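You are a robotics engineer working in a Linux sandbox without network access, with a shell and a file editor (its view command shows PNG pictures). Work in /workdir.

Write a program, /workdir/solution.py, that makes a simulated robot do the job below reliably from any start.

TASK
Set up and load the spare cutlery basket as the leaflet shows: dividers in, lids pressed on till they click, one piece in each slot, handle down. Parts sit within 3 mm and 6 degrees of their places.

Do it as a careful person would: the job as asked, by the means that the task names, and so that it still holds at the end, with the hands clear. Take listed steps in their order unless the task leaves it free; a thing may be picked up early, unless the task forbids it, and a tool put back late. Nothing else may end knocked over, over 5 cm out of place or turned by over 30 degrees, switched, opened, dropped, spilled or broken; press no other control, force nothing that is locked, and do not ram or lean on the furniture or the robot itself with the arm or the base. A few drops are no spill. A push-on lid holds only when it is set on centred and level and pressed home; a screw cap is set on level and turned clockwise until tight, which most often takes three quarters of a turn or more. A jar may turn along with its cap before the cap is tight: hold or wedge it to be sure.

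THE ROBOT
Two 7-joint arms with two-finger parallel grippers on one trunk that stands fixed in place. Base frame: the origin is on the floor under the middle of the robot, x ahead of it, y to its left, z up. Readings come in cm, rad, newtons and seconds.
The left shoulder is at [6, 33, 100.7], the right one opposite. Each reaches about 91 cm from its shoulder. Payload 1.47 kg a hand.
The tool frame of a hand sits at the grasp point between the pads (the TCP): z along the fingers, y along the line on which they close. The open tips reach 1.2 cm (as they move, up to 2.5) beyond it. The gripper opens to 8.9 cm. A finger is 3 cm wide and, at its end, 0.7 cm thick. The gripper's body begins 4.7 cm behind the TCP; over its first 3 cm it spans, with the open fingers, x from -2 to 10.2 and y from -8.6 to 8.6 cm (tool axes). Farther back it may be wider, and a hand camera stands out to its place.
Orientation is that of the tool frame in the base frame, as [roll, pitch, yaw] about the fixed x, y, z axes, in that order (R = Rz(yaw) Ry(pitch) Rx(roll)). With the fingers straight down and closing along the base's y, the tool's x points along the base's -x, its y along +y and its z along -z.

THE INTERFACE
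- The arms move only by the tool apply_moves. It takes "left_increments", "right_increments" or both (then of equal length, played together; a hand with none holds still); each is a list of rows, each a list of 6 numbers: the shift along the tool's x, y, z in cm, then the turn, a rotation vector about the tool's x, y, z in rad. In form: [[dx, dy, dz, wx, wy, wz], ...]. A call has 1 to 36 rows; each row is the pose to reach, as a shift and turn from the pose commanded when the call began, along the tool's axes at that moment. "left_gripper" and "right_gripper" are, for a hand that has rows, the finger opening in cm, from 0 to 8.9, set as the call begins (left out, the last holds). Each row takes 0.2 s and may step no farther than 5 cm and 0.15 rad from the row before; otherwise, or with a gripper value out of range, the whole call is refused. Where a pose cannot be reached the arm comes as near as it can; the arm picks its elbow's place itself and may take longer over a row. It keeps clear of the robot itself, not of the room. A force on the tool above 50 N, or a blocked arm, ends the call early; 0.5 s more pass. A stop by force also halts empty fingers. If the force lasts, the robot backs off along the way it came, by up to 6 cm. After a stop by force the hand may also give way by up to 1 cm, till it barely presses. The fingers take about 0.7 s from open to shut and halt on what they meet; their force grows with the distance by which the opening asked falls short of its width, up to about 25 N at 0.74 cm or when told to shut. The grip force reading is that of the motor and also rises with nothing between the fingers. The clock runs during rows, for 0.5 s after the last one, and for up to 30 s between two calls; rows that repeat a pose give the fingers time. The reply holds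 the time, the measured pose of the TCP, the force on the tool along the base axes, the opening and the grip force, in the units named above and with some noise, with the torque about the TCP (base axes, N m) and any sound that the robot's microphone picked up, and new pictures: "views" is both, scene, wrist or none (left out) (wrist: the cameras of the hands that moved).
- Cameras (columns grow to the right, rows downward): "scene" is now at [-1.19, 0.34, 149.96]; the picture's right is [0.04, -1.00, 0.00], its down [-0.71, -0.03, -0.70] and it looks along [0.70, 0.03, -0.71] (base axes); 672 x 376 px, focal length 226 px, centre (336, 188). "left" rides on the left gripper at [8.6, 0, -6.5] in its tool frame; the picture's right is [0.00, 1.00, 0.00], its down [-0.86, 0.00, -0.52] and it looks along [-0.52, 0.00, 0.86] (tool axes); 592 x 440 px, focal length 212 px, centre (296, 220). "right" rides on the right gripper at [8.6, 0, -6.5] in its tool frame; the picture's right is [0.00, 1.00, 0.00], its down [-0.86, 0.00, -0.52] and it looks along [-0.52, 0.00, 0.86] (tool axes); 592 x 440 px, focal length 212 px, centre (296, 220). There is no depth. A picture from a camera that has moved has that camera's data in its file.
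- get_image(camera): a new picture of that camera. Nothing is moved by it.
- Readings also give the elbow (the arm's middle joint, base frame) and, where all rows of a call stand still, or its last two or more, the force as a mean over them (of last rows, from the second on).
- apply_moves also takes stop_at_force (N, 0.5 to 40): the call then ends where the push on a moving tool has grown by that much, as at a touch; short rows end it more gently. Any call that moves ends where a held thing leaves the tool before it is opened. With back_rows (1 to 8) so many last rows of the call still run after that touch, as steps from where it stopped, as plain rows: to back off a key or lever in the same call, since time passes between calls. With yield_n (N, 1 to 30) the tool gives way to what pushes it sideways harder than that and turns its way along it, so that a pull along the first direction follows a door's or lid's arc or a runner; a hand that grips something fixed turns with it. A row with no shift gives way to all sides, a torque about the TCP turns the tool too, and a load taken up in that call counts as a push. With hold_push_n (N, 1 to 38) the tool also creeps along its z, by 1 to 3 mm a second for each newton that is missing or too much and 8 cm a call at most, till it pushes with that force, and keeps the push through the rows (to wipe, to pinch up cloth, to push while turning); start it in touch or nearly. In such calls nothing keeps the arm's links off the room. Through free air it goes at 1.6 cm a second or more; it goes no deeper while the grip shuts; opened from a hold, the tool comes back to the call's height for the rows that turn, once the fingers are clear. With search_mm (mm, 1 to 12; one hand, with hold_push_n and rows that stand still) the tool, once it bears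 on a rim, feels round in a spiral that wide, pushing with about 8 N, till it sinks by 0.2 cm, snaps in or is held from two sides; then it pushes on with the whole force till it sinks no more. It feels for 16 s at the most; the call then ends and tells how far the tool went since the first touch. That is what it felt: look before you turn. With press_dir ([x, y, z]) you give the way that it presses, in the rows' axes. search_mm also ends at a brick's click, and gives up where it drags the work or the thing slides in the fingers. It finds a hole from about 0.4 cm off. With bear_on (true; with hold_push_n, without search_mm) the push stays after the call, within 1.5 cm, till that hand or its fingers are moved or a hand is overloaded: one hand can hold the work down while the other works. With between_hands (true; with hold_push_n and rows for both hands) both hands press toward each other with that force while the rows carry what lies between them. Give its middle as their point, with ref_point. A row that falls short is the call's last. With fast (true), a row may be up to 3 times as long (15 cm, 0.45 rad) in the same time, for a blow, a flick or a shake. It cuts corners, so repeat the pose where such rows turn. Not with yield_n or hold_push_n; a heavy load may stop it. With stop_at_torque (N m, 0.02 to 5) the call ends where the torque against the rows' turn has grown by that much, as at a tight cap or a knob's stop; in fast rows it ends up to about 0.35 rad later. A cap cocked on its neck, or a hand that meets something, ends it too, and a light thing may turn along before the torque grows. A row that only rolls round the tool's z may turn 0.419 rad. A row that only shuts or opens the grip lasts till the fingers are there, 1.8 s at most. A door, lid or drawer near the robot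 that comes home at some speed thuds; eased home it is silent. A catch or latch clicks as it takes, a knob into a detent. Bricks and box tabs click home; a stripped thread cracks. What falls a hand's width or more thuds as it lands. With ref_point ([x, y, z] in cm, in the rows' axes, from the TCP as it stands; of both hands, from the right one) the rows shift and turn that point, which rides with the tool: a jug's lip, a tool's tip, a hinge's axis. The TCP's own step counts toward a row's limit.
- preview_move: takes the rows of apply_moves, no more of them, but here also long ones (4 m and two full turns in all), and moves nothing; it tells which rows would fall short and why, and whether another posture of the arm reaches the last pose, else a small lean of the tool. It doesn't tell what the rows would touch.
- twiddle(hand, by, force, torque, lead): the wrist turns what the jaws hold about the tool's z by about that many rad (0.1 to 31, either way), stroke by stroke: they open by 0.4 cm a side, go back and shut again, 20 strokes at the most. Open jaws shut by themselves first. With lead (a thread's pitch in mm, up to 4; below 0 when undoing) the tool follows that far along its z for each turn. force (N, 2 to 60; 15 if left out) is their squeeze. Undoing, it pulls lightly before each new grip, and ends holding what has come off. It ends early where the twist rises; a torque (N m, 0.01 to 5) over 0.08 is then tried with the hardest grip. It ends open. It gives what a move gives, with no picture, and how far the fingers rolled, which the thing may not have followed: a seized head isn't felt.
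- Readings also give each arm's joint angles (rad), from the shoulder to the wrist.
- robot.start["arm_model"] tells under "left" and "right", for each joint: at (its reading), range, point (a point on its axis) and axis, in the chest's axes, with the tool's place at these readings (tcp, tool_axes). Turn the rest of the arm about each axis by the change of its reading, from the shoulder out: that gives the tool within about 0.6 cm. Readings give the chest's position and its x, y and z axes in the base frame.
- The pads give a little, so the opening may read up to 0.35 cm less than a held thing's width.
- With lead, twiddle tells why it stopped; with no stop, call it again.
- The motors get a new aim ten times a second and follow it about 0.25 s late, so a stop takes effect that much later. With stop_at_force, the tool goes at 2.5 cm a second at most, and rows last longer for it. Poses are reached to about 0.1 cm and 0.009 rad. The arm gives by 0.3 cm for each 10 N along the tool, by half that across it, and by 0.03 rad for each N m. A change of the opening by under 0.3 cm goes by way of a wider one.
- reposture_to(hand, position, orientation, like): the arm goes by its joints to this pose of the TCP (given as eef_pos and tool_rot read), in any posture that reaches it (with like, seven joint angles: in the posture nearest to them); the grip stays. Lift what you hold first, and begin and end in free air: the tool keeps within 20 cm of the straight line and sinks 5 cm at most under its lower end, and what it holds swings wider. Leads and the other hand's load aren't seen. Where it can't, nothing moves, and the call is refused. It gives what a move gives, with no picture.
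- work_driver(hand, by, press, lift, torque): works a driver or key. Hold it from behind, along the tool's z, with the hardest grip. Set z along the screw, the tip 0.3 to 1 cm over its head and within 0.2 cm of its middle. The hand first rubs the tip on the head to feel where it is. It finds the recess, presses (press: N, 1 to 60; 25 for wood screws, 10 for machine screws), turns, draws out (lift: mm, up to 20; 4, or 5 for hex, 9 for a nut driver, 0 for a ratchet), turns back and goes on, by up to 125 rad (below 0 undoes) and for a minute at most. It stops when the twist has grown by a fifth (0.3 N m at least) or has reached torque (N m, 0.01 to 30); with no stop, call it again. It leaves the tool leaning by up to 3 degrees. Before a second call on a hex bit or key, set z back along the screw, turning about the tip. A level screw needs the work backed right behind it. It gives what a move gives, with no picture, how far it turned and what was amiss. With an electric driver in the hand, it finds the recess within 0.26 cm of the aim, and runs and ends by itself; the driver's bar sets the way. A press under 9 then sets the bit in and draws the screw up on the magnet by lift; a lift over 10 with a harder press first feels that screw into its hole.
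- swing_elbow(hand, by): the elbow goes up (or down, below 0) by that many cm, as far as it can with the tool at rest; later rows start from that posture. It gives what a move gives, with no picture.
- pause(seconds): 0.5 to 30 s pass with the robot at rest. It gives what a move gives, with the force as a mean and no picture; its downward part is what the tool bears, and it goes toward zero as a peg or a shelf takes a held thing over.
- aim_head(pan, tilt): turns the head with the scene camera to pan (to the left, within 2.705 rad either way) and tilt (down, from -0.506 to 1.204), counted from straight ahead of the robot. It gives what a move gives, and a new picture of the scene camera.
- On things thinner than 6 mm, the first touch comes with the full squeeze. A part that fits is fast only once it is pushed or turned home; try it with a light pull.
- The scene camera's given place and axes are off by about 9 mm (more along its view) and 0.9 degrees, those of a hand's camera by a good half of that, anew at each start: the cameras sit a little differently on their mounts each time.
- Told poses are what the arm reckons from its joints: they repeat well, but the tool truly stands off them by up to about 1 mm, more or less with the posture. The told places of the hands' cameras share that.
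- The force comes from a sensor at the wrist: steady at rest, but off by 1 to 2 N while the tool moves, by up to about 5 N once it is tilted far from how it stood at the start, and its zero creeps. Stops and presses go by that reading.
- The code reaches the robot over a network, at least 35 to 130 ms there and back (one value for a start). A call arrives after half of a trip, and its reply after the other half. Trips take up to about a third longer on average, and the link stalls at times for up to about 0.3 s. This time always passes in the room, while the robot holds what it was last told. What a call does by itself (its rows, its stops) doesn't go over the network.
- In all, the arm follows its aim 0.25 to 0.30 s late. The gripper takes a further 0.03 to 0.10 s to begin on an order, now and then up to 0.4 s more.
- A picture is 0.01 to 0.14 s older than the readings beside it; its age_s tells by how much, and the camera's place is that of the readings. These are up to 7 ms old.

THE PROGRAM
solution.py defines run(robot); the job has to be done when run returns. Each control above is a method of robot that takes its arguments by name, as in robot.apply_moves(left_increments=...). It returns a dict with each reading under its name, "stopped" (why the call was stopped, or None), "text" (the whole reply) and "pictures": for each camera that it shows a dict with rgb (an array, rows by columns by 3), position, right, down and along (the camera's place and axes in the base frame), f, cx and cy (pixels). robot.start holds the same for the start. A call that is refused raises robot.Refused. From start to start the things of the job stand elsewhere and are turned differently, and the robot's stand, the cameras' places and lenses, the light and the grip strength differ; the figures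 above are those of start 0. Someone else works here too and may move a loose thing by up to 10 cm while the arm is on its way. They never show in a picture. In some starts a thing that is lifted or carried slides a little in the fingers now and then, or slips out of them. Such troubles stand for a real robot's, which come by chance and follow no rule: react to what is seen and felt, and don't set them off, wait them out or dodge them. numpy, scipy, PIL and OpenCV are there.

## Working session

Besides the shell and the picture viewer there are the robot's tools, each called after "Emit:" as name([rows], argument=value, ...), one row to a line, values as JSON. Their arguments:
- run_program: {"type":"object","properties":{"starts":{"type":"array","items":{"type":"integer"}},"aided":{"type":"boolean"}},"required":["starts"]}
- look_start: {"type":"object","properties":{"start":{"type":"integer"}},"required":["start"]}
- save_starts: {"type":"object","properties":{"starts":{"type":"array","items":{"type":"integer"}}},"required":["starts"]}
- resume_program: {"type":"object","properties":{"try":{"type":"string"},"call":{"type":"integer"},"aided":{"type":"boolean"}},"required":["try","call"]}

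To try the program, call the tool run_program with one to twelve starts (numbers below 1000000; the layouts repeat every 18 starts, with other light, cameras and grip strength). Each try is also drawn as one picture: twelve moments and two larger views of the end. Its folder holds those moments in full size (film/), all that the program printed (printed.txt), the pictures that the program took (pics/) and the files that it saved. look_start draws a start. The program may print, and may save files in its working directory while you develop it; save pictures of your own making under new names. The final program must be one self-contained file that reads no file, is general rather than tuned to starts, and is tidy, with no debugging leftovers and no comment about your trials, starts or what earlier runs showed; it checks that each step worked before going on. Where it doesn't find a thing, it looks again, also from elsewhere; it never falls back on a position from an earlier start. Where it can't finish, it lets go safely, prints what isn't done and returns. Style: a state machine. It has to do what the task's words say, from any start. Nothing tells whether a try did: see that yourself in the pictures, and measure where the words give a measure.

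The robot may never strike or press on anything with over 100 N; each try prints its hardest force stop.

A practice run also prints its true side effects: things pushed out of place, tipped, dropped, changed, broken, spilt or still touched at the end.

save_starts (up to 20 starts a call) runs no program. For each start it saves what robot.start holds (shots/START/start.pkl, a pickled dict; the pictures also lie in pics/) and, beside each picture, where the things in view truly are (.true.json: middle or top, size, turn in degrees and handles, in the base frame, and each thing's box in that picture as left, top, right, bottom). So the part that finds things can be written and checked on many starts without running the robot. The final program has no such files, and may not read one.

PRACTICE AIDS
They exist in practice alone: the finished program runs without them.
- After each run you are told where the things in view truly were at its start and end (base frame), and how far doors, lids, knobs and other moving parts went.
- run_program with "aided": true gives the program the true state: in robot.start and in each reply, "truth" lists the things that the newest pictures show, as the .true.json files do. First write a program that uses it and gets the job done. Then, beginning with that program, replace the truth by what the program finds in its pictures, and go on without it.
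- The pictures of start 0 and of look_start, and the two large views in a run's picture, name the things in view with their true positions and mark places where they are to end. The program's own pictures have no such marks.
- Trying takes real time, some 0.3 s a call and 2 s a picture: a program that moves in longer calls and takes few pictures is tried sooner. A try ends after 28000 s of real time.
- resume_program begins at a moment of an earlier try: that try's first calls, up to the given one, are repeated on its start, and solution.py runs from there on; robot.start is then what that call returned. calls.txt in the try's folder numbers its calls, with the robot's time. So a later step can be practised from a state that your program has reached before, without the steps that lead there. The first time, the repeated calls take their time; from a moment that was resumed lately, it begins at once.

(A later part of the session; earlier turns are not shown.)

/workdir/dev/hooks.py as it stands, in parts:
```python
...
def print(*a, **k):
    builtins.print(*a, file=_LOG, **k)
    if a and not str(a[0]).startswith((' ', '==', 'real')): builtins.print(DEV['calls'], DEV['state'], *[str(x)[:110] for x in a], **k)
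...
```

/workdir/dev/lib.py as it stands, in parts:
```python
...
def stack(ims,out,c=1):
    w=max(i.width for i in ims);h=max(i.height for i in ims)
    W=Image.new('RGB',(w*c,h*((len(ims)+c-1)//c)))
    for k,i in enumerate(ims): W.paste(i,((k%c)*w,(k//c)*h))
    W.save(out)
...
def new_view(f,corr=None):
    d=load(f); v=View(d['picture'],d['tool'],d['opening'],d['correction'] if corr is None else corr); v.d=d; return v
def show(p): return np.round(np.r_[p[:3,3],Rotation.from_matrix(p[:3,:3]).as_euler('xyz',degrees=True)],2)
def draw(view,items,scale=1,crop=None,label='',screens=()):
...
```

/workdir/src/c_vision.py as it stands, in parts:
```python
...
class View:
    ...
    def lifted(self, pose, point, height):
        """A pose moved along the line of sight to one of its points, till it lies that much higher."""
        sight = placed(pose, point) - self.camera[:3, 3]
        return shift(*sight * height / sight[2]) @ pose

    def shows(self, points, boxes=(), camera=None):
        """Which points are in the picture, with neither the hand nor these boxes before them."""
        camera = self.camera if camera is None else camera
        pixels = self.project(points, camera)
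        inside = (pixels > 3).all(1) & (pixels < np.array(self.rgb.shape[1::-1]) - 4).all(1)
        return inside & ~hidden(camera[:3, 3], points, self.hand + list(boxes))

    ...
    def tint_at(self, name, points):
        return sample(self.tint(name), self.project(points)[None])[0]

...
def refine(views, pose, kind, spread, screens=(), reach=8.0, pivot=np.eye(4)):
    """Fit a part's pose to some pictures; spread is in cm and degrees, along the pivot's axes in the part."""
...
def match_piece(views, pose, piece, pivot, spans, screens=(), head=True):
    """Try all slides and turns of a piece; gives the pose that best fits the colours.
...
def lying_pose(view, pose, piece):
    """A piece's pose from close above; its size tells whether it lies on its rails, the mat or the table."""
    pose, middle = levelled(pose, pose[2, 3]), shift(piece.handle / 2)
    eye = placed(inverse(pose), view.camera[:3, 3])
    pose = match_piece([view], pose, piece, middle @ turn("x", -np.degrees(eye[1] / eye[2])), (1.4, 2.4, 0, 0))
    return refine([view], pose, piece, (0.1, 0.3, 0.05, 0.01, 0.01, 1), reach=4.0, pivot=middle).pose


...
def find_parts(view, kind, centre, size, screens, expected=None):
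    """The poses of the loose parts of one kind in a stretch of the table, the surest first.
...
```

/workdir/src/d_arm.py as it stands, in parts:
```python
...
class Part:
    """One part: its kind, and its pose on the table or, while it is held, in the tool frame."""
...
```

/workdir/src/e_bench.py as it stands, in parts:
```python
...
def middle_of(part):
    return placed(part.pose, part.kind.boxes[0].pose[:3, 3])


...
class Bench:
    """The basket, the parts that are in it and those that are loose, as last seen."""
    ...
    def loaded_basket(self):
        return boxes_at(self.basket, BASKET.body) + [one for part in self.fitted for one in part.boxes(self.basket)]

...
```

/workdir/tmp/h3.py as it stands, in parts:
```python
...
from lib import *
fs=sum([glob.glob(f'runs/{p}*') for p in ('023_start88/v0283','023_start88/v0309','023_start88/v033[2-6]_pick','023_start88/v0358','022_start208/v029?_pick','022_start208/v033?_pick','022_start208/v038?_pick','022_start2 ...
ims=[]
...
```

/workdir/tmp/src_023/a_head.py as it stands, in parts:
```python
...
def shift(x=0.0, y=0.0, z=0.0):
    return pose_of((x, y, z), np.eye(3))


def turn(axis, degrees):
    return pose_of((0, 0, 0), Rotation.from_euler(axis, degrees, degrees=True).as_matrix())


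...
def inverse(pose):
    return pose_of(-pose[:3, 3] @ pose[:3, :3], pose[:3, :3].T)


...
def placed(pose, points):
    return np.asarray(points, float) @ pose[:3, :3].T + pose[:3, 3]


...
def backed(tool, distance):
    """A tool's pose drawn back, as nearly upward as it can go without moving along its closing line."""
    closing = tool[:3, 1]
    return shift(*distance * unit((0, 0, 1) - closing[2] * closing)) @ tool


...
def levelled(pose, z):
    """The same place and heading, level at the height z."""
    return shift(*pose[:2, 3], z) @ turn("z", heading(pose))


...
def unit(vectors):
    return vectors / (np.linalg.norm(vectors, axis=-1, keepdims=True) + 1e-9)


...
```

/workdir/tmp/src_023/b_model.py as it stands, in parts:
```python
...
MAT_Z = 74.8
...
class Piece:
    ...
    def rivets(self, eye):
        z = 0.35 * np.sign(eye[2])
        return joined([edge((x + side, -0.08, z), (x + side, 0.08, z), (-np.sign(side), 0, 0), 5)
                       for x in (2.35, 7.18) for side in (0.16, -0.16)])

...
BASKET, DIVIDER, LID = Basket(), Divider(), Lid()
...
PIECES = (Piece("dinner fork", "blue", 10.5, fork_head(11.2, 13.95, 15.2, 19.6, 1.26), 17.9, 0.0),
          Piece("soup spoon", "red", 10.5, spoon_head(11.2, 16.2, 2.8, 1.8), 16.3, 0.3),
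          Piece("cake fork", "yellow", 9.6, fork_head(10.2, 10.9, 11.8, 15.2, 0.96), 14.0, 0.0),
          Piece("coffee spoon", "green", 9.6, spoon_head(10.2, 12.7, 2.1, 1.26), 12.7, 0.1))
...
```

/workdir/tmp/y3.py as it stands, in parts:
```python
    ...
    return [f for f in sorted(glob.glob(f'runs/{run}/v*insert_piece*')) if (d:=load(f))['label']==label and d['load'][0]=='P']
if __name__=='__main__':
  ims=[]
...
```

View /workdir/tmp/h3.png

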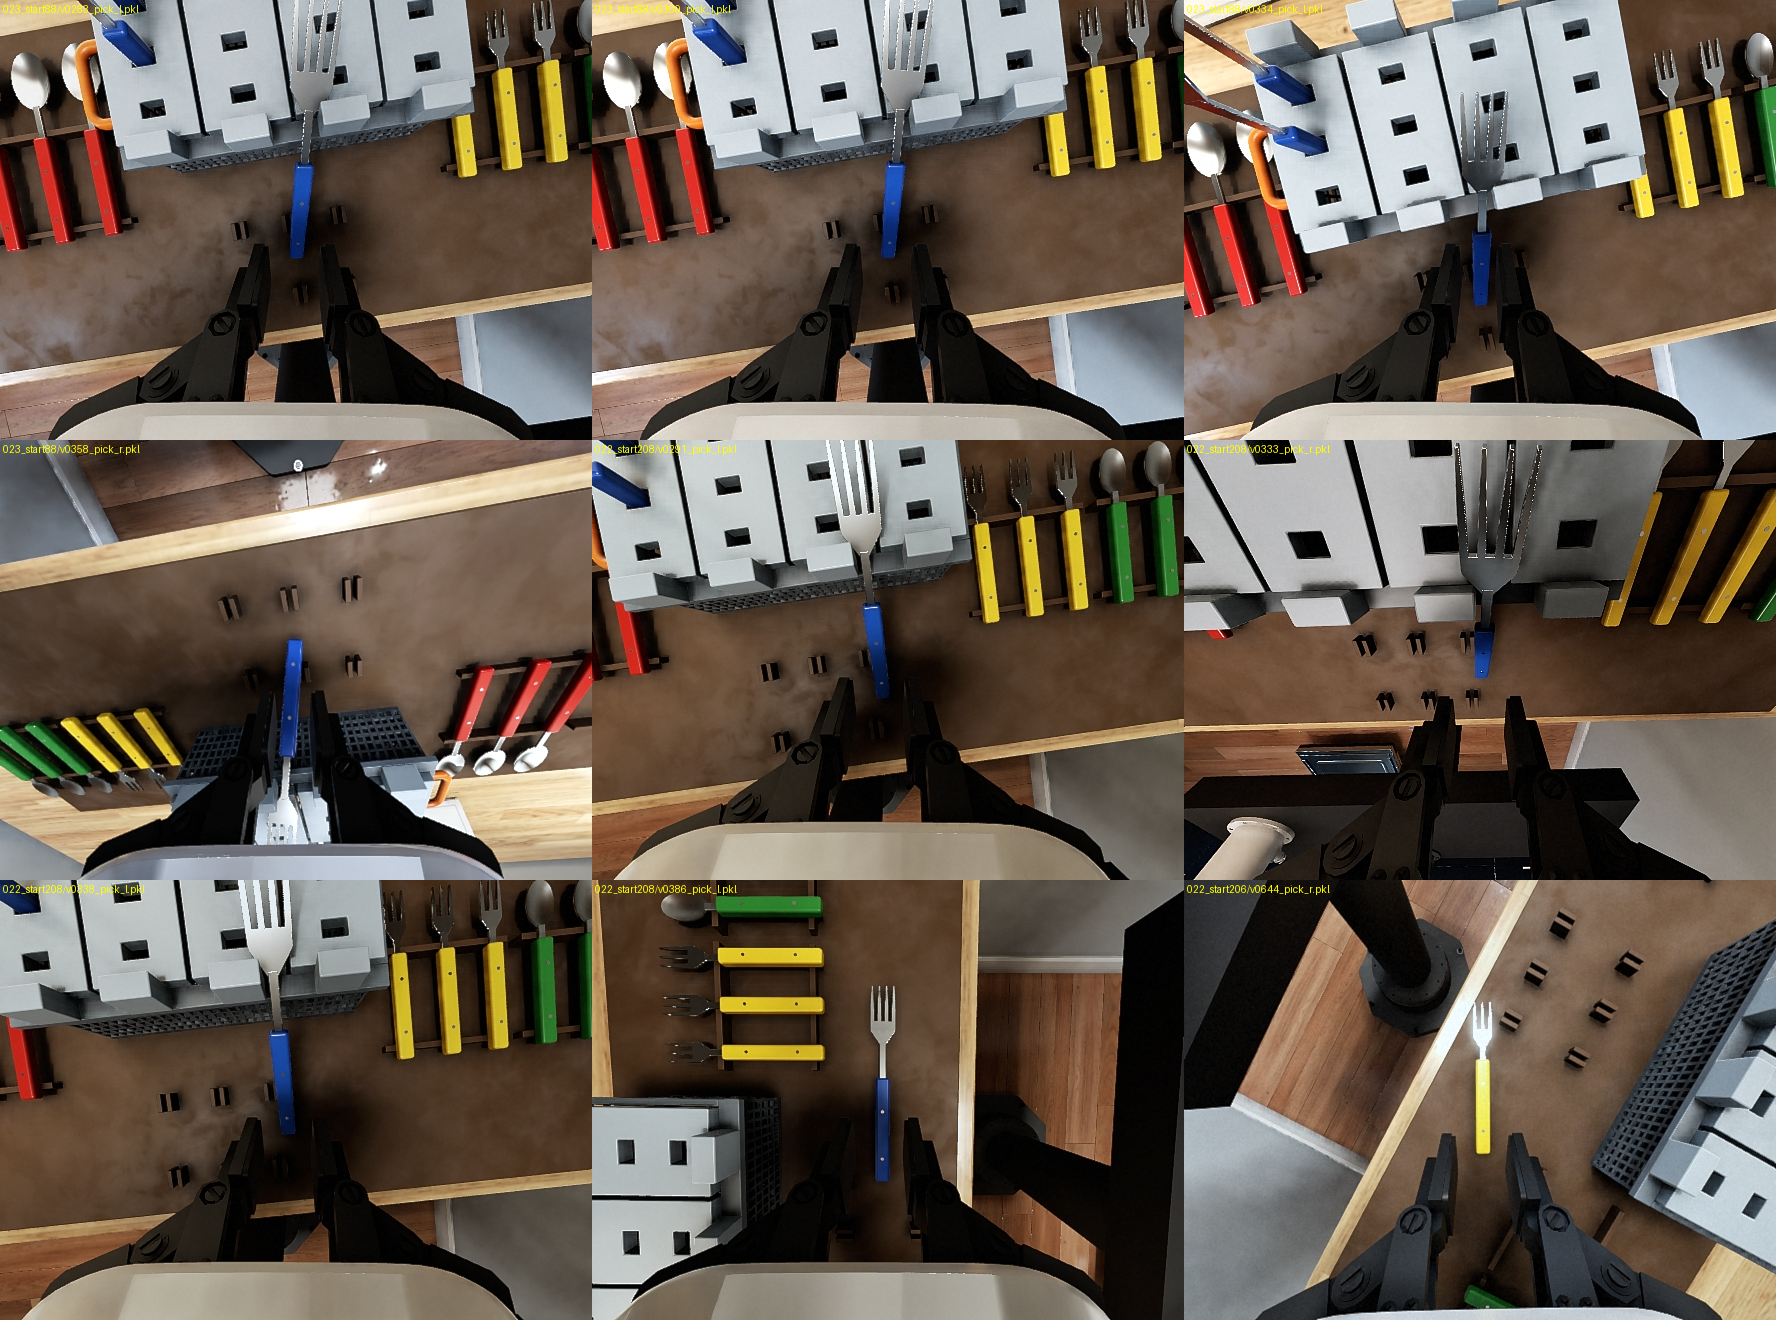

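```bash
cd /workdir; export OMP_NUM_THREADS=1; cat > tmp/h4.py <<'EOF'
import sys; sys.path.insert(0,'dev')
from lib import *
def unpackfit(o): return [Part({k.name:k for k in (DIVIDER,LID,*PIECES)}[p[1]],p[2]) for p in o[1]]
def likeness(view,poses,piece,screens):
    """mean contrast along marks"""
    out=[]
    for pose in poses:
        eye = placed(inverse(pose), view.camera[:3, 3]); row=[]
        for tint,edges in [(piece.tint, piece.edges(eye)), (piece.tint, piece.rivets(eye))]:
            usable=view.shows(placed(pose,edges.points),screens); pts,o=edges.points[usable],0.17*edges.out[usable]
            d=view.tint_at(tint,placed(pose,pts-o))-view.tint_at(tint,placed(pose,pts+o)) if usable.any() else np.zeros(1)
            row.append(d.mean())
        out.append(row)
    return np.array(out)
def leaning(view,pose,piece,pitch):
    middle=shift(piece.handle/2)
    sight=unit(placed(inverse(pose@middle),view.camera[:3,3]))
    way=np.cross((1,0,0),sight)     # normal of the plane through the eye and the handle
    veer=np.degrees(np.arcsin(np.clip(-np.tan(np.radians(pitch))*way[2]/way[1],-1,1)))
    tilted=pose@middle@turn('z',veer)@turn('y',-pitch)@inverse(middle)
    low=placed(tilted,[(0,0,0),(piece.length,0,0)])[:,2].min()
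    return view.lifted(tilted,(piece.handle/2,0,0),MAT_Z+0.45-low)
def study(f,verbose=True):
    v=new_view(f); d=v.d; b=Bench(); b.basket=d['basket']; b.fitted=unpackfit(d['fitted'])
    kind=[k for k in PIECES if k.name in d['label']]
    if not kind: return
    kind=kind[0]
    tcp=v.tool[:3,3]; c=placed(backed(v.tool,-9),(0,0,2))
    ps=find_parts(v,kind,c[:2],(9,9),b.loaded_basket())
    if not ps: print(f,'none'); return
    p=min(ps,key=lambda p:np.linalg.norm(middle_of(Part(kind,p))-c))
    middle=shift(kind.handle/2); res=[]
    l=lying_pose(v,p,kind); fit=refine([v],l,kind,(0.01,)*6,reach=3.0,pivot=middle); res.append((fit.share,0,0,l))
    p=levelled(p,p[2,3])
    for way in (0,180):
        for pitch in (-45,-30,22,34,46,58):
            q=leaning(v,p@middle@turn('z',way)@inverse(middle),kind,pitch)
            q=match_piece([v],q,kind,middle,(1.2,0.4,6,0),head=False)
            fit=refine([v],q,kind,(0.1,0.3,0.05,0.01,1,1),reach=4.0,pivot=middle); res.append((fit.share,way,pitch,fit.pose))
    L=likeness(v,[r[3] for r in res],kind,())
    order=sorted(range(1,len(res)),key=lambda i:-L[i].sum())[:3 if verbose else 1]
    print(f[5:],'level %.2f'%res[0][0],L[0].round(0),*['| %.2f %s %s'%(res[i][0],L[i].round(0),show(res[i][3])[[0,1,2,4,5]]) for i in order],flush=True)
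    return v,kind,res[order[0]][3]
if __name__=='__main__':
    fs=sum([glob.glob(f'runs/{p}*') for p in ('023_start88/v0283','023_start88/v0309','023_start88/v033[2-7]_pick','023_start88/v0358','022_start208/v029?_pick','022_start208/v03[123]?_pick','022_start208/v03[68]?_pick','022_start206/v064?_pick')],[])
    ims=[]
    for f in sorted(fs):
        t=time.time(); r=study(f)
        if r: ims.append(draw(r[0],[(r[2],r[1]),(r[2],r[1].head)],1,(150,0,450,440),f[5:]))
    print(time.time()-t); stack(ims,'tmp/h3.png',6)
EOF
python3 tmp/h4.py
```

```text
runs/022_start206/v0644_pick_r.pkl none
022_start208/v0291_pick_l.pkl level 0.52 [24.  6.] | 0.92 [37. 20.] [ 47.63 -16.73  75.63 -39.03  -3.42] | 0.83 [35. 18.] [ 47.79 -16.75  76.19 -41.71  -4.18] | 0.68 [31. 13.] [ 46.89 -16.74  75.29 -28.11  -2.11]
022_start208/v0317_pick_l.pkl level 0.54 [24.  6.] | 0.98 [38. 20.] [ 47.57 -16.76  75.44 -38.41  -2.85] | 0.85 [37. 20.] [ 47.71 -16.77  75.99 -40.22  -3.44] | 0.67 [35. 15.] [ 46.91 -16.73  75.16 -28.15  -2.11]
runs/022_start208/v0323_pick_r.pkl none
runs/022_start208/v0328_pick_l.pkl none
runs/022_start208/v0333_pick_r.pkl none
022_start208/v0338_pick_l.pkl level 0.70 [26.  0.] | 1.00 [41. 23.] [ 47.55 -16.75  75.21 -37.84  -2.65] | 0.86 [40. 23.] [ 47.69 -16.77  75.81 -40.35  -3.45] | 0.68 [38. 11.] [ 47.03 -16.71  75.03 -28.09  -2.04]
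022_start208/v0363_pick_l.pkl level 0.32 [21. 12.] | 0.98 [30. 12.] [ 47.5  -16.73  75.11 -36.94  -2.76] | 0.89 [30. 11.] [ 47.68 -16.75  75.63 -39.49  -3.4 ] | 0.65 [26.  7.] [ 49.33 -16.79  75.61 -55.34  -4.78]
022_start208/v0386_pick_l.pkl level 0.85 [35. 20.] | 0.63 [27. 10.] [ 47.99 -16.24  76.12 -15.36 -89.58] | 0.51 [25. 10.] [ 48.03 -17.4   75.24 -31.97 -90.97] | 0.56 [30.  3.] [ 48.16 -25.8   84.7   36.7   90.91]
023_start88/v0283_pick_l.pkl level 0.47 [29.  7.] | 0.93 [51. 21.] [ 48.13  -5.63  74.74 -36.69 -13.74] | 0.98 [53. 15.] [ 48.27  -5.65  75.09 -39.52 -13.57] | 0.74 [47. 12.] [ 49.83  -5.98  74.39 -55.24 -14.1 ]
023_start88/v0309_pick_l.pkl level 0.47 [32.  7.] | 0.91 [55. 21.] [ 48.14  -5.65  74.68 -37.41 -13.11] | 0.95 [57. 19.] [ 48.27  -5.65  75.09 -39.51 -13.33] | 0.77 [50. 11.] [ 50.02  -6.12  75.1  -57.64 -11.81]
runs/023_start88/v0334_pick_l.pkl none
023_start88/v0337_pick_l.pkl level 0.52 [40. 10.] | 0.98 [61. 27.] [ 48.34  -5.66  75.5  -39.95 -13.58] | 0.88 [56. 22.] [ 48.25  -5.61  74.89 -35.83 -14.09] | 0.70 [57. 17.] [ 50.24  -6.04  74.87 -60.87 -15.42]
023_start88/v0358_pick_r.pkl level 0.68 [34. 16.] | 0.82 [52. 24.] [ 48.11  -5.5   75.61 -34.81 -14.6 ] | 0.75 [45. 17.] [ 48.25  -5.52  75.33 -28.03 -14.64] | 0.88 [44. 17.] [ 48.29  -5.55  75.57 -52.31 -15.87]
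1.201399326324463
```

View /workdir/tmp/h3.png

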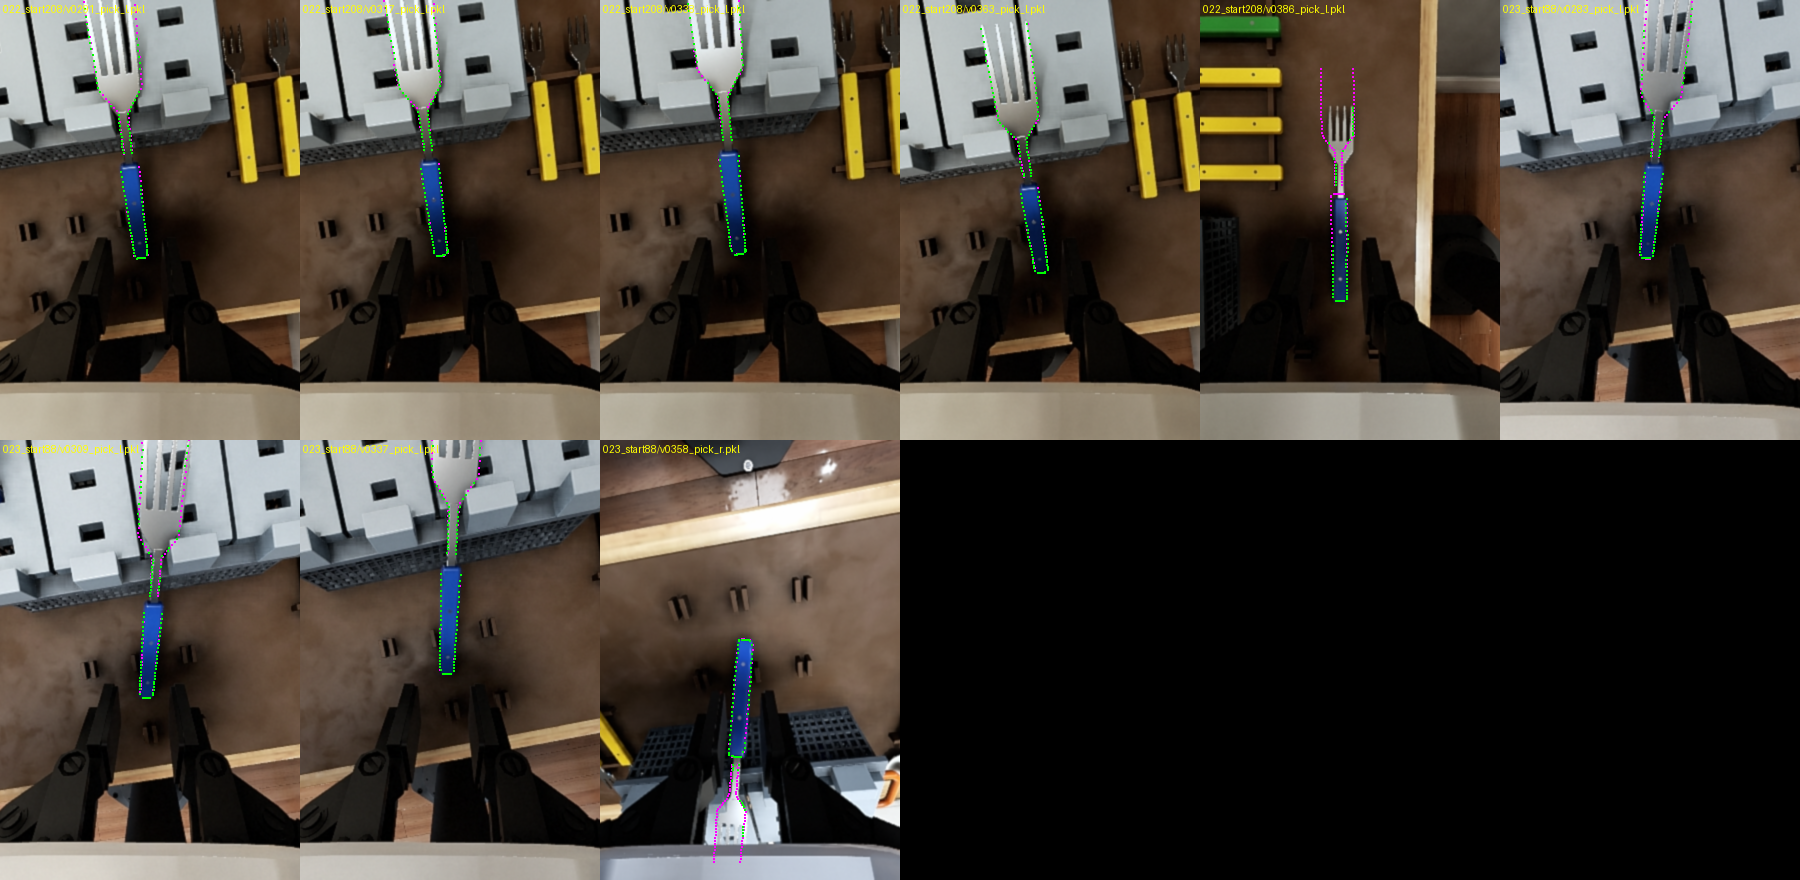

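```bash
cd /workdir; export OMP_NUM_THREADS=1; ls runs/022_start208/v05[0-6]*; ls runs/022_start209/v0[45]*{basket,insp,search}* ; cat > tmp/h5.py <<'EOF'
import sys; sys.path.insert(0,'dev')
from lib import *
ims=[]
for run,lo in (('200',225),('200',330),('202',905),('207',680),('208',525),('209',505)):
    fs=[f for f in sorted(glob.glob(f'runs/022_start{run}/v*')) if int(os.path.basename(f)[1:5])>=lo]
    k=next(i for i,f in enumerate(fs) if 'find_basket' in f)
    sel=[fs[k]]+[f for f in fs[k:] if 'inspect' in f][:1]+[f for f in fs[k:] if 'search' in f][1:2]
    for f in sel:
        v=new_view(f); im=Image.fromarray(np.asarray(v.d['picture']['rgb'])); ImageDraw.Draw(im).text((3,3),f[5:]+' '+v.d['label'],fill=(255,255,0)); ims.append(im.resize((444,330)))
stack(ims,'tmp/h3.png',3)
EOF
python3 tmp/h5.py
```

```text
runs/022_start208/v0501_insert_piece_r.pkl
runs/022_start208/v0503_insert_piece_r.pkl
runs/022_start208/v0509_insert_piece_r.pkl
runs/022_start208/v0514_pick_r.pkl
runs/022_start208/v0524_hand_over_r.pkl
runs/022_start208/v0525_hand_over_l.pkl
runs/022_start208/v0540_find_basket_r.pkl
runs/022_start208/v0542_inspect_r.pkl
runs/022_start208/v0544_search_r.pkl
runs/022_start208/v0546_search_r.pkl
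runs/022_start208/v0550_search_l.pkl
runs/022_start208/v0552_search_l.pkl
runs/022_start208/v0555_search_r.pkl
runs/022_start208/v0557_search_r.pkl
runs/022_start208/v0559_search_r.pkl
runs/022_start208/v0561_search_r.pkl
runs/022_start208/v0563_search_r.pkl
runs/022_start208/v0568_find_basket_r.pkl
runs/022_start209/v0439_find_basket_r.pkl
runs/022_start209/v0441_inspect_r.pkl
runs/022_start209/v0443_search_r.pkl
runs/022_start209/v0445_search_r.pkl
runs/022_start209/v0449_search_l.pkl
runs/022_start209/v0461_search_r.pkl
runs/022_start209/v0463_search_r.pkl
runs/022_start209/v0467_search_l.pkl
runs/022_start209/v0479_search_r.pkl
runs/022_start209/v0481_search_r.pkl
runs/022_start209/v0483_search_r.pkl
runs/022_start209/v0498_search_r.pkl
runs/022_start209/v0500_search_r.pkl
runs/022_start209/v0504_search_l.pkl
runs/022_start209/v0516_search_r.pkl
runs/022_start209/v0518_search_r.pkl
runs/022_start209/v0522_search_l.pkl
runs/022_start209/v0534_search_r.pkl
runs/022_start209/v0536_search_r.pkl
runs/022_start209/v0538_search_r.pkl
runs/022_start209/v0555_search_r.pkl
runs/022_start209/v0557_search_r.pkl
runs/022_start209/v0561_search_l.pkl
```

View /workdir/tmp/h3.png

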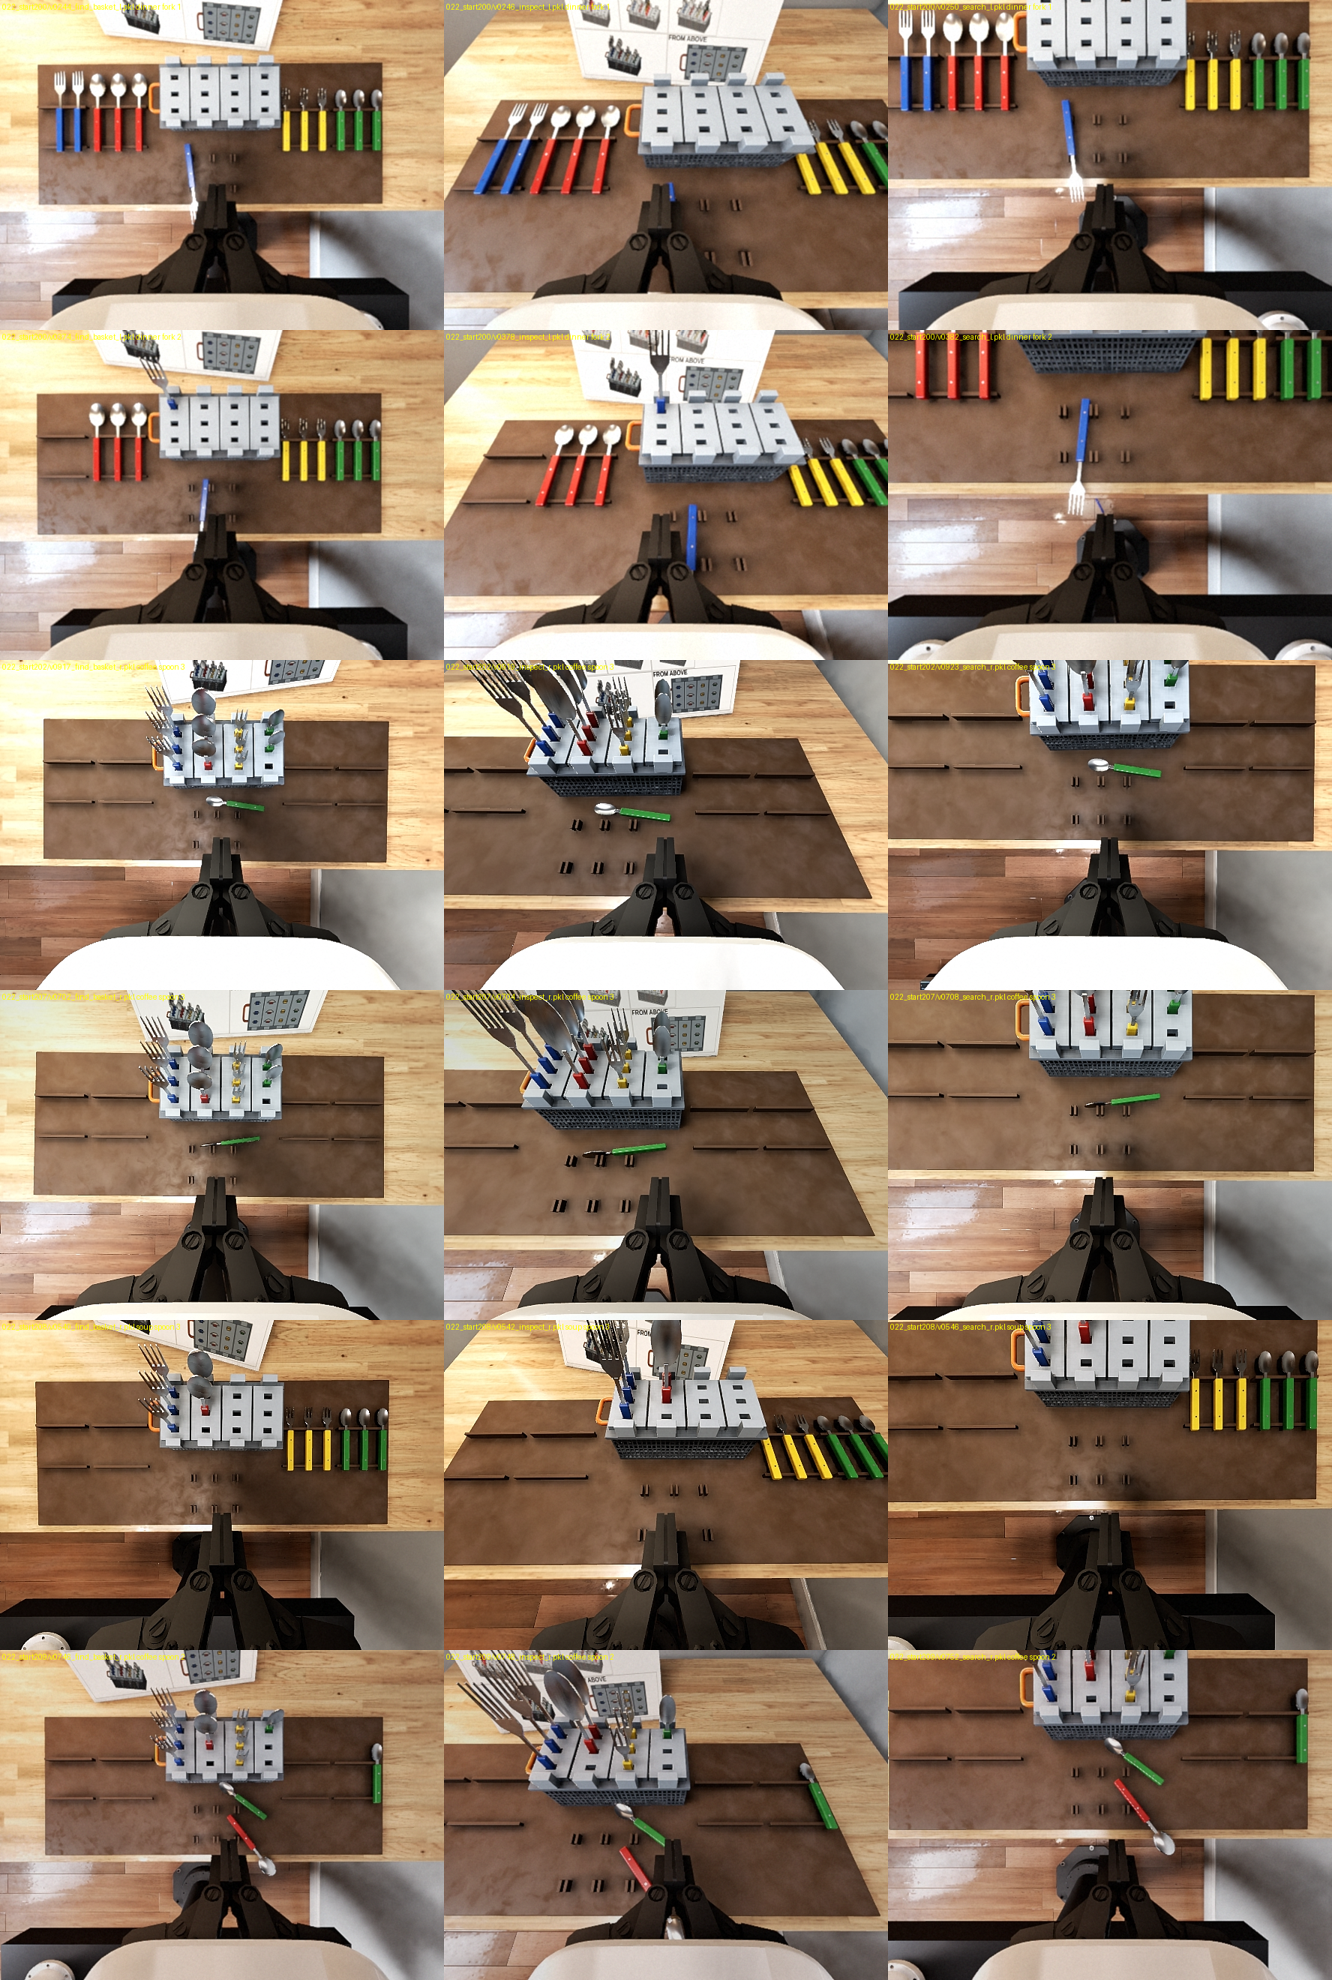

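```bash
cd /workdir; export OMP_NUM_THREADS=1; python3 dev/tl.py 022_start209 436 520 | cut -c1-170 | grep -v "fit Assembly" | head -60; echo; python3 dev/tl.py 022_start200 335 410 | cut -c1-170 | grep -v "fit Assembly" | head -50; cat tmp/g1.py; python3 tmp/g1.py 'runs/022_start202/state_092*drag*';  python3 tmp/g1.py 'runs/022_start207/state_069*drag*'
```

```text
     TT soup spoon [67.8, -9.5, 84.7] -90.0 0 [75.2, 94.2]
     TT soup spoon [42.7, -19.5, 75.4] -53.0 90 [74.8, 76.0]
     TT soup spoon [64.6, -9.5, 84.7] -89.0 0 [75.2, 94.2]
 plan left [ 50.12 -13.73 76.18 0. 0. -142.04] cost 4.17 (0, np.int64(7), np.False_)
== pick soup spoon 3 (call 449
     T soup spoon [42.7, -19.5, 75.4] -53.0 90 [74.8, 76.0]
 fit soup spoon share 0.77 at [ 42.48 -19.43 75.45] [ -0. -0.49 -143.91]
 fit soup spoon share 0.76 at [ 42.48 -19.43 75.44] [ 0.01 -0.48 -143.9 ]
 match moved [0. 0. 0.] [ 0. -0. 0.]
 fit soup spoon share 0.77 at [ 42.48 -19.43 75.37] [ -0. 0. -143.91]
== drag soup spoon 3 (call 452
 drag right [ 45.91 -16.93 78.27 180. 0. 45. ] [-0. -2.5 0. ]
  457 t926 r app 15 [45.93, -16.88, 78.07] F [0.0, 0.2, 0.5] w 0.0 stopped in row 14 (right hand): the force on the tool changed b
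     TT soup spoon [67.8, -9.5, 84.7] -90.0 0 [75.2, 94.2]
     TT soup spoon [42.7, -19.5, 75.4] -53.0 90 [74.8, 76.0]
     TT soup spoon [64.6, -9.5, 84.7] -89.0 0 [75.2, 94.2]
 plan left [ 50.22 -13.71 76.2 -0. 0. -142.29] cost 5.67 (0, np.int64(7), np.False_)
== pick soup spoon 3 (call 467
     T soup spoon [42.7, -19.5, 75.4] -53.0 90 [74.8, 76.0]
 fit soup spoon share 0.82 at [ 42.65 -19.67 75.31] [ -0.02 -0.18 -141.68]
 fit soup spoon share 0.82 at [ 42.65 -19.67 75.31] [ -0.02 -0.19 -141.68]
 match moved [0. 0. 0.] [-0. -0. 0.]
 fit soup spoon share 0.82 at [ 42.65 -19.67 75.28] [ -0. 0. -141.68]
== drag soup spoon 3 (call 470
 drag right [ 45.98 -17.03 78.18 180. 0. 45. ] [-0. -2.5 0. ]
  475 t964 r app 14 [45.98, -17.09, 78.09] F [-0.3, 0.1, 0.4] w 0.0 stopped in row 12 (right hand): the force on the tool changed 
     TT soup spoon [67.8, -9.5, 84.7] -90.0 0 [75.2, 94.2]
     TT soup spoon [42.7, -19.5, 75.4] -52.0 90 [74.8, 76.0]
     TT soup spoon [64.6, -9.5, 84.7] -89.0 0 [75.2, 94.2]
 plan left [ 50.05 -13.4 76.2 0. 0.01 -142.11] cost 5.66 (0, np.int64(8), np.False_)
== pick soup spoon 3 (call 483
     T soup spoon [42.7, -19.5, 75.4] -52.0 90 [74.8, 76.0]
 fit soup spoon share 0.82 at [ 42.61 -19.63 75.45] [ -0. -0.72 -141.88]
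 fit soup spoon share 0.82 at [ 42.61 -19.63 75.46] [ -0.01 -0.73 -141.88]
 match moved [0. 0. 0.] [ 0. 0. -0.]
 fit soup spoon share 0.83 at [ 42.6 -19.63 75.33] [ -0. 0. -141.96]
== drag soup spoon 3 (call 489
 drag right [ 45.95 -17.01 78.23 180. 0. 45. ] [-0. -2.5 0. ]
  494 t1006 r app 15 [45.99, -17.04, 78.08] F [-0.1, -0.1, 0.1] w 0.0 stopped in row 14 (right hand): the force on the tool change
     TT soup spoon [67.8, -9.5, 84.7] -90.0 0 [75.2, 94.2]
     TT soup spoon [42.7, -19.5, 75.4] -52.0 90 [74.8, 76.0]
     TT soup spoon [64.6, -9.5, 84.7] -89.0 0 [75.2, 94.2]
 plan left [ 50.11 -13.75 76.2 0.01 -0. -142.54] cost 7.17 (0, np.int64(7), np.False_)
== pick soup spoon 3 (call 504
     T soup spoon [42.7, -19.5, 75.4] -52.0 90 [74.8, 76.0]
 fit soup spoon share 0.79 at [ 42.67 -19.7 75.37] [ -0.01 -0.37 -141.51]
 fit soup spoon share 0.79 at [ 42.67 -19.69 75.37] [ -0.01 -0.37 -141.51]
 match moved [0. 0. 0.] [-0. 0. 0.]
 fit soup spoon share 0.80 at [ 42.67 -19.69 75.31] [ -0. 0. -141.52]
== drag soup spoon 3 (call 507
 drag right [ 46. -17.05 78.21 180. 0. 45. ] [-0. -2.5 0. ]
  512 t1047 r app 14 [45.98, -17.07, 78.08] F [0.0, -0.1, 0.4] w 0.0 stopped in row 13 (right hand): the force on the tool changed

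     TT dinner fork [44.2, 6.8, 75.2] 84.0 90 [74.8, 75.7]
     TT dinner fork [67.6, 11.4, 85.0] -89.0 1 [75.2, 94.8]
     TT dinner fork [27.2, 6.2, 3.4] 119.0 72 [0.0, 6.9]
     TT dinner fork [27.3, 6.2, 3.4] 119.0 72 [0.0, 6.9]
== drag dinner fork 2 (call 347
 drag right [ 48.16 5.71 79.4 180. -15. 45. ] [-2.17 1.25 0. ]
     TT dinner fork [44.2, 6.8, 75.2] 84.0 90 [74.8, 75.7]
     TT dinner fork [67.6, 11.4, 85.0] -89.0 1 [75.2, 94.8]
     TT dinner fork [27.3, 6.2, 3.4] 119.0 72 [0.0, 6.8]
== drag dinner fork 2 (call 358
 drag right [ 48.16 5.68 79.4 180. -15. 45. ] [-2.17 1.25 0. ]
     TT dinner fork [44.2, 6.8, 75.2] 84.0 90 [74.8, 75.7]
     TT dinner fork [67.6, 11.4, 85.0] -89.0 1 [75.2, 94.8]
     TT dinner fork [27.3, 6.2, 3.4] 119.0 72 [0.0, 6.8]
dinner fork 2: no loose dinner fork is to be seen
     TT dinner fork [27.4, 6.2, 3.4] 119.0 72 [0.0, 6.8]
== drag dinner fork 2 (call 385
 drag right [ 48.11 5.68 79.4 180. -15. 45. ] [-2.17 1.25 0. ]
     TT dinner fork [44.2, 6.8, 75.2] 84.0 90 [74.8, 75.7]
     TT dinner fork [67.6, 11.4, 85.0] -89.0 1 [75.2, 94.8]
     TT dinner fork [27.4, 6.2, 3.4] 119.0 72 [0.0, 6.8]
== drag dinner fork 2 (call 396
 drag right [ 48.28 5.69 79.4 180. -15. 45. ] [-2.17 1.25 0. ]
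     TT dinner fork [44.2, 6.8, 75.2] 84.0 90 [74.8, 75.7]
     TT dinner fork [67.6, 11.4, 85.0] -89.0 1 [75.2, 94.8]
     TT dinner fork [27.4, 6.2, 3.4] 119.0 72 [0.0, 6.8]
dinner fork 2: no loose dinner fork is to be seen
import sys; sys.path.insert(0,'dev')
from lib import *
K={k.name:k for k in (BASKET,DIVIDER,LID,*PIECES)}
def un(o):
    t=o[0]
    if t=='P': return Part(K[o[1]],o[2])
    if t=='B': return Box(o[1],o[2])
    if t=='L': return [un(x) for x in o[1]]
    if t=='S': return next(s for s in STEPS if s.label==o[1])
    return o[1]
class L: pass
def setup(f):
    d=load(f); b=Bench()
    for k,v in d['bench'].items(): setattr(b,k,un(v))
    link=L(); link.readings=dict(d['readings'],arm_model=d['model'])
    arms=[Arm(link,'left'),Arm(link,'right')]
    for a in arms: a.linkage.wall_y=placed(b.home, WALL.pose[:3, 3] + WALL.half)[1]
    return d,b,arms,un(d['job']['todo'])[0]
if __name__=='__main__':
  for f in sorted(glob.glob(sys.argv[1])):
    d,b,arms,step=setup(f)
    t=time.time(); p=plan_step(b,arms,step,[]); t=time.time()-t
    print(f[5:],step.label,[show(q.pose)[[0,1,2,3,4,5]].tolist() for q in b.loose if q.kind is step.kind],'cost %.1f'%p.cost,p.arm and p.arm.side,p[3:],'%.1fs'%t,flush=True)
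022_start202/state_0927_drag.pkl coffee spoon 3 [[68.5, -17.57, 76.2, -0.0, 0.0, 84.2]] cost 14.0 right (0, np.int64(8), np.True_) 3.9s
022_start207/state_0695_drag.pkl coffee spoon 3 [[64.51, -12.33, 76.2, -0.0, 0.0, 97.57]] cost inf None (0, 0, False) 3.5s
```

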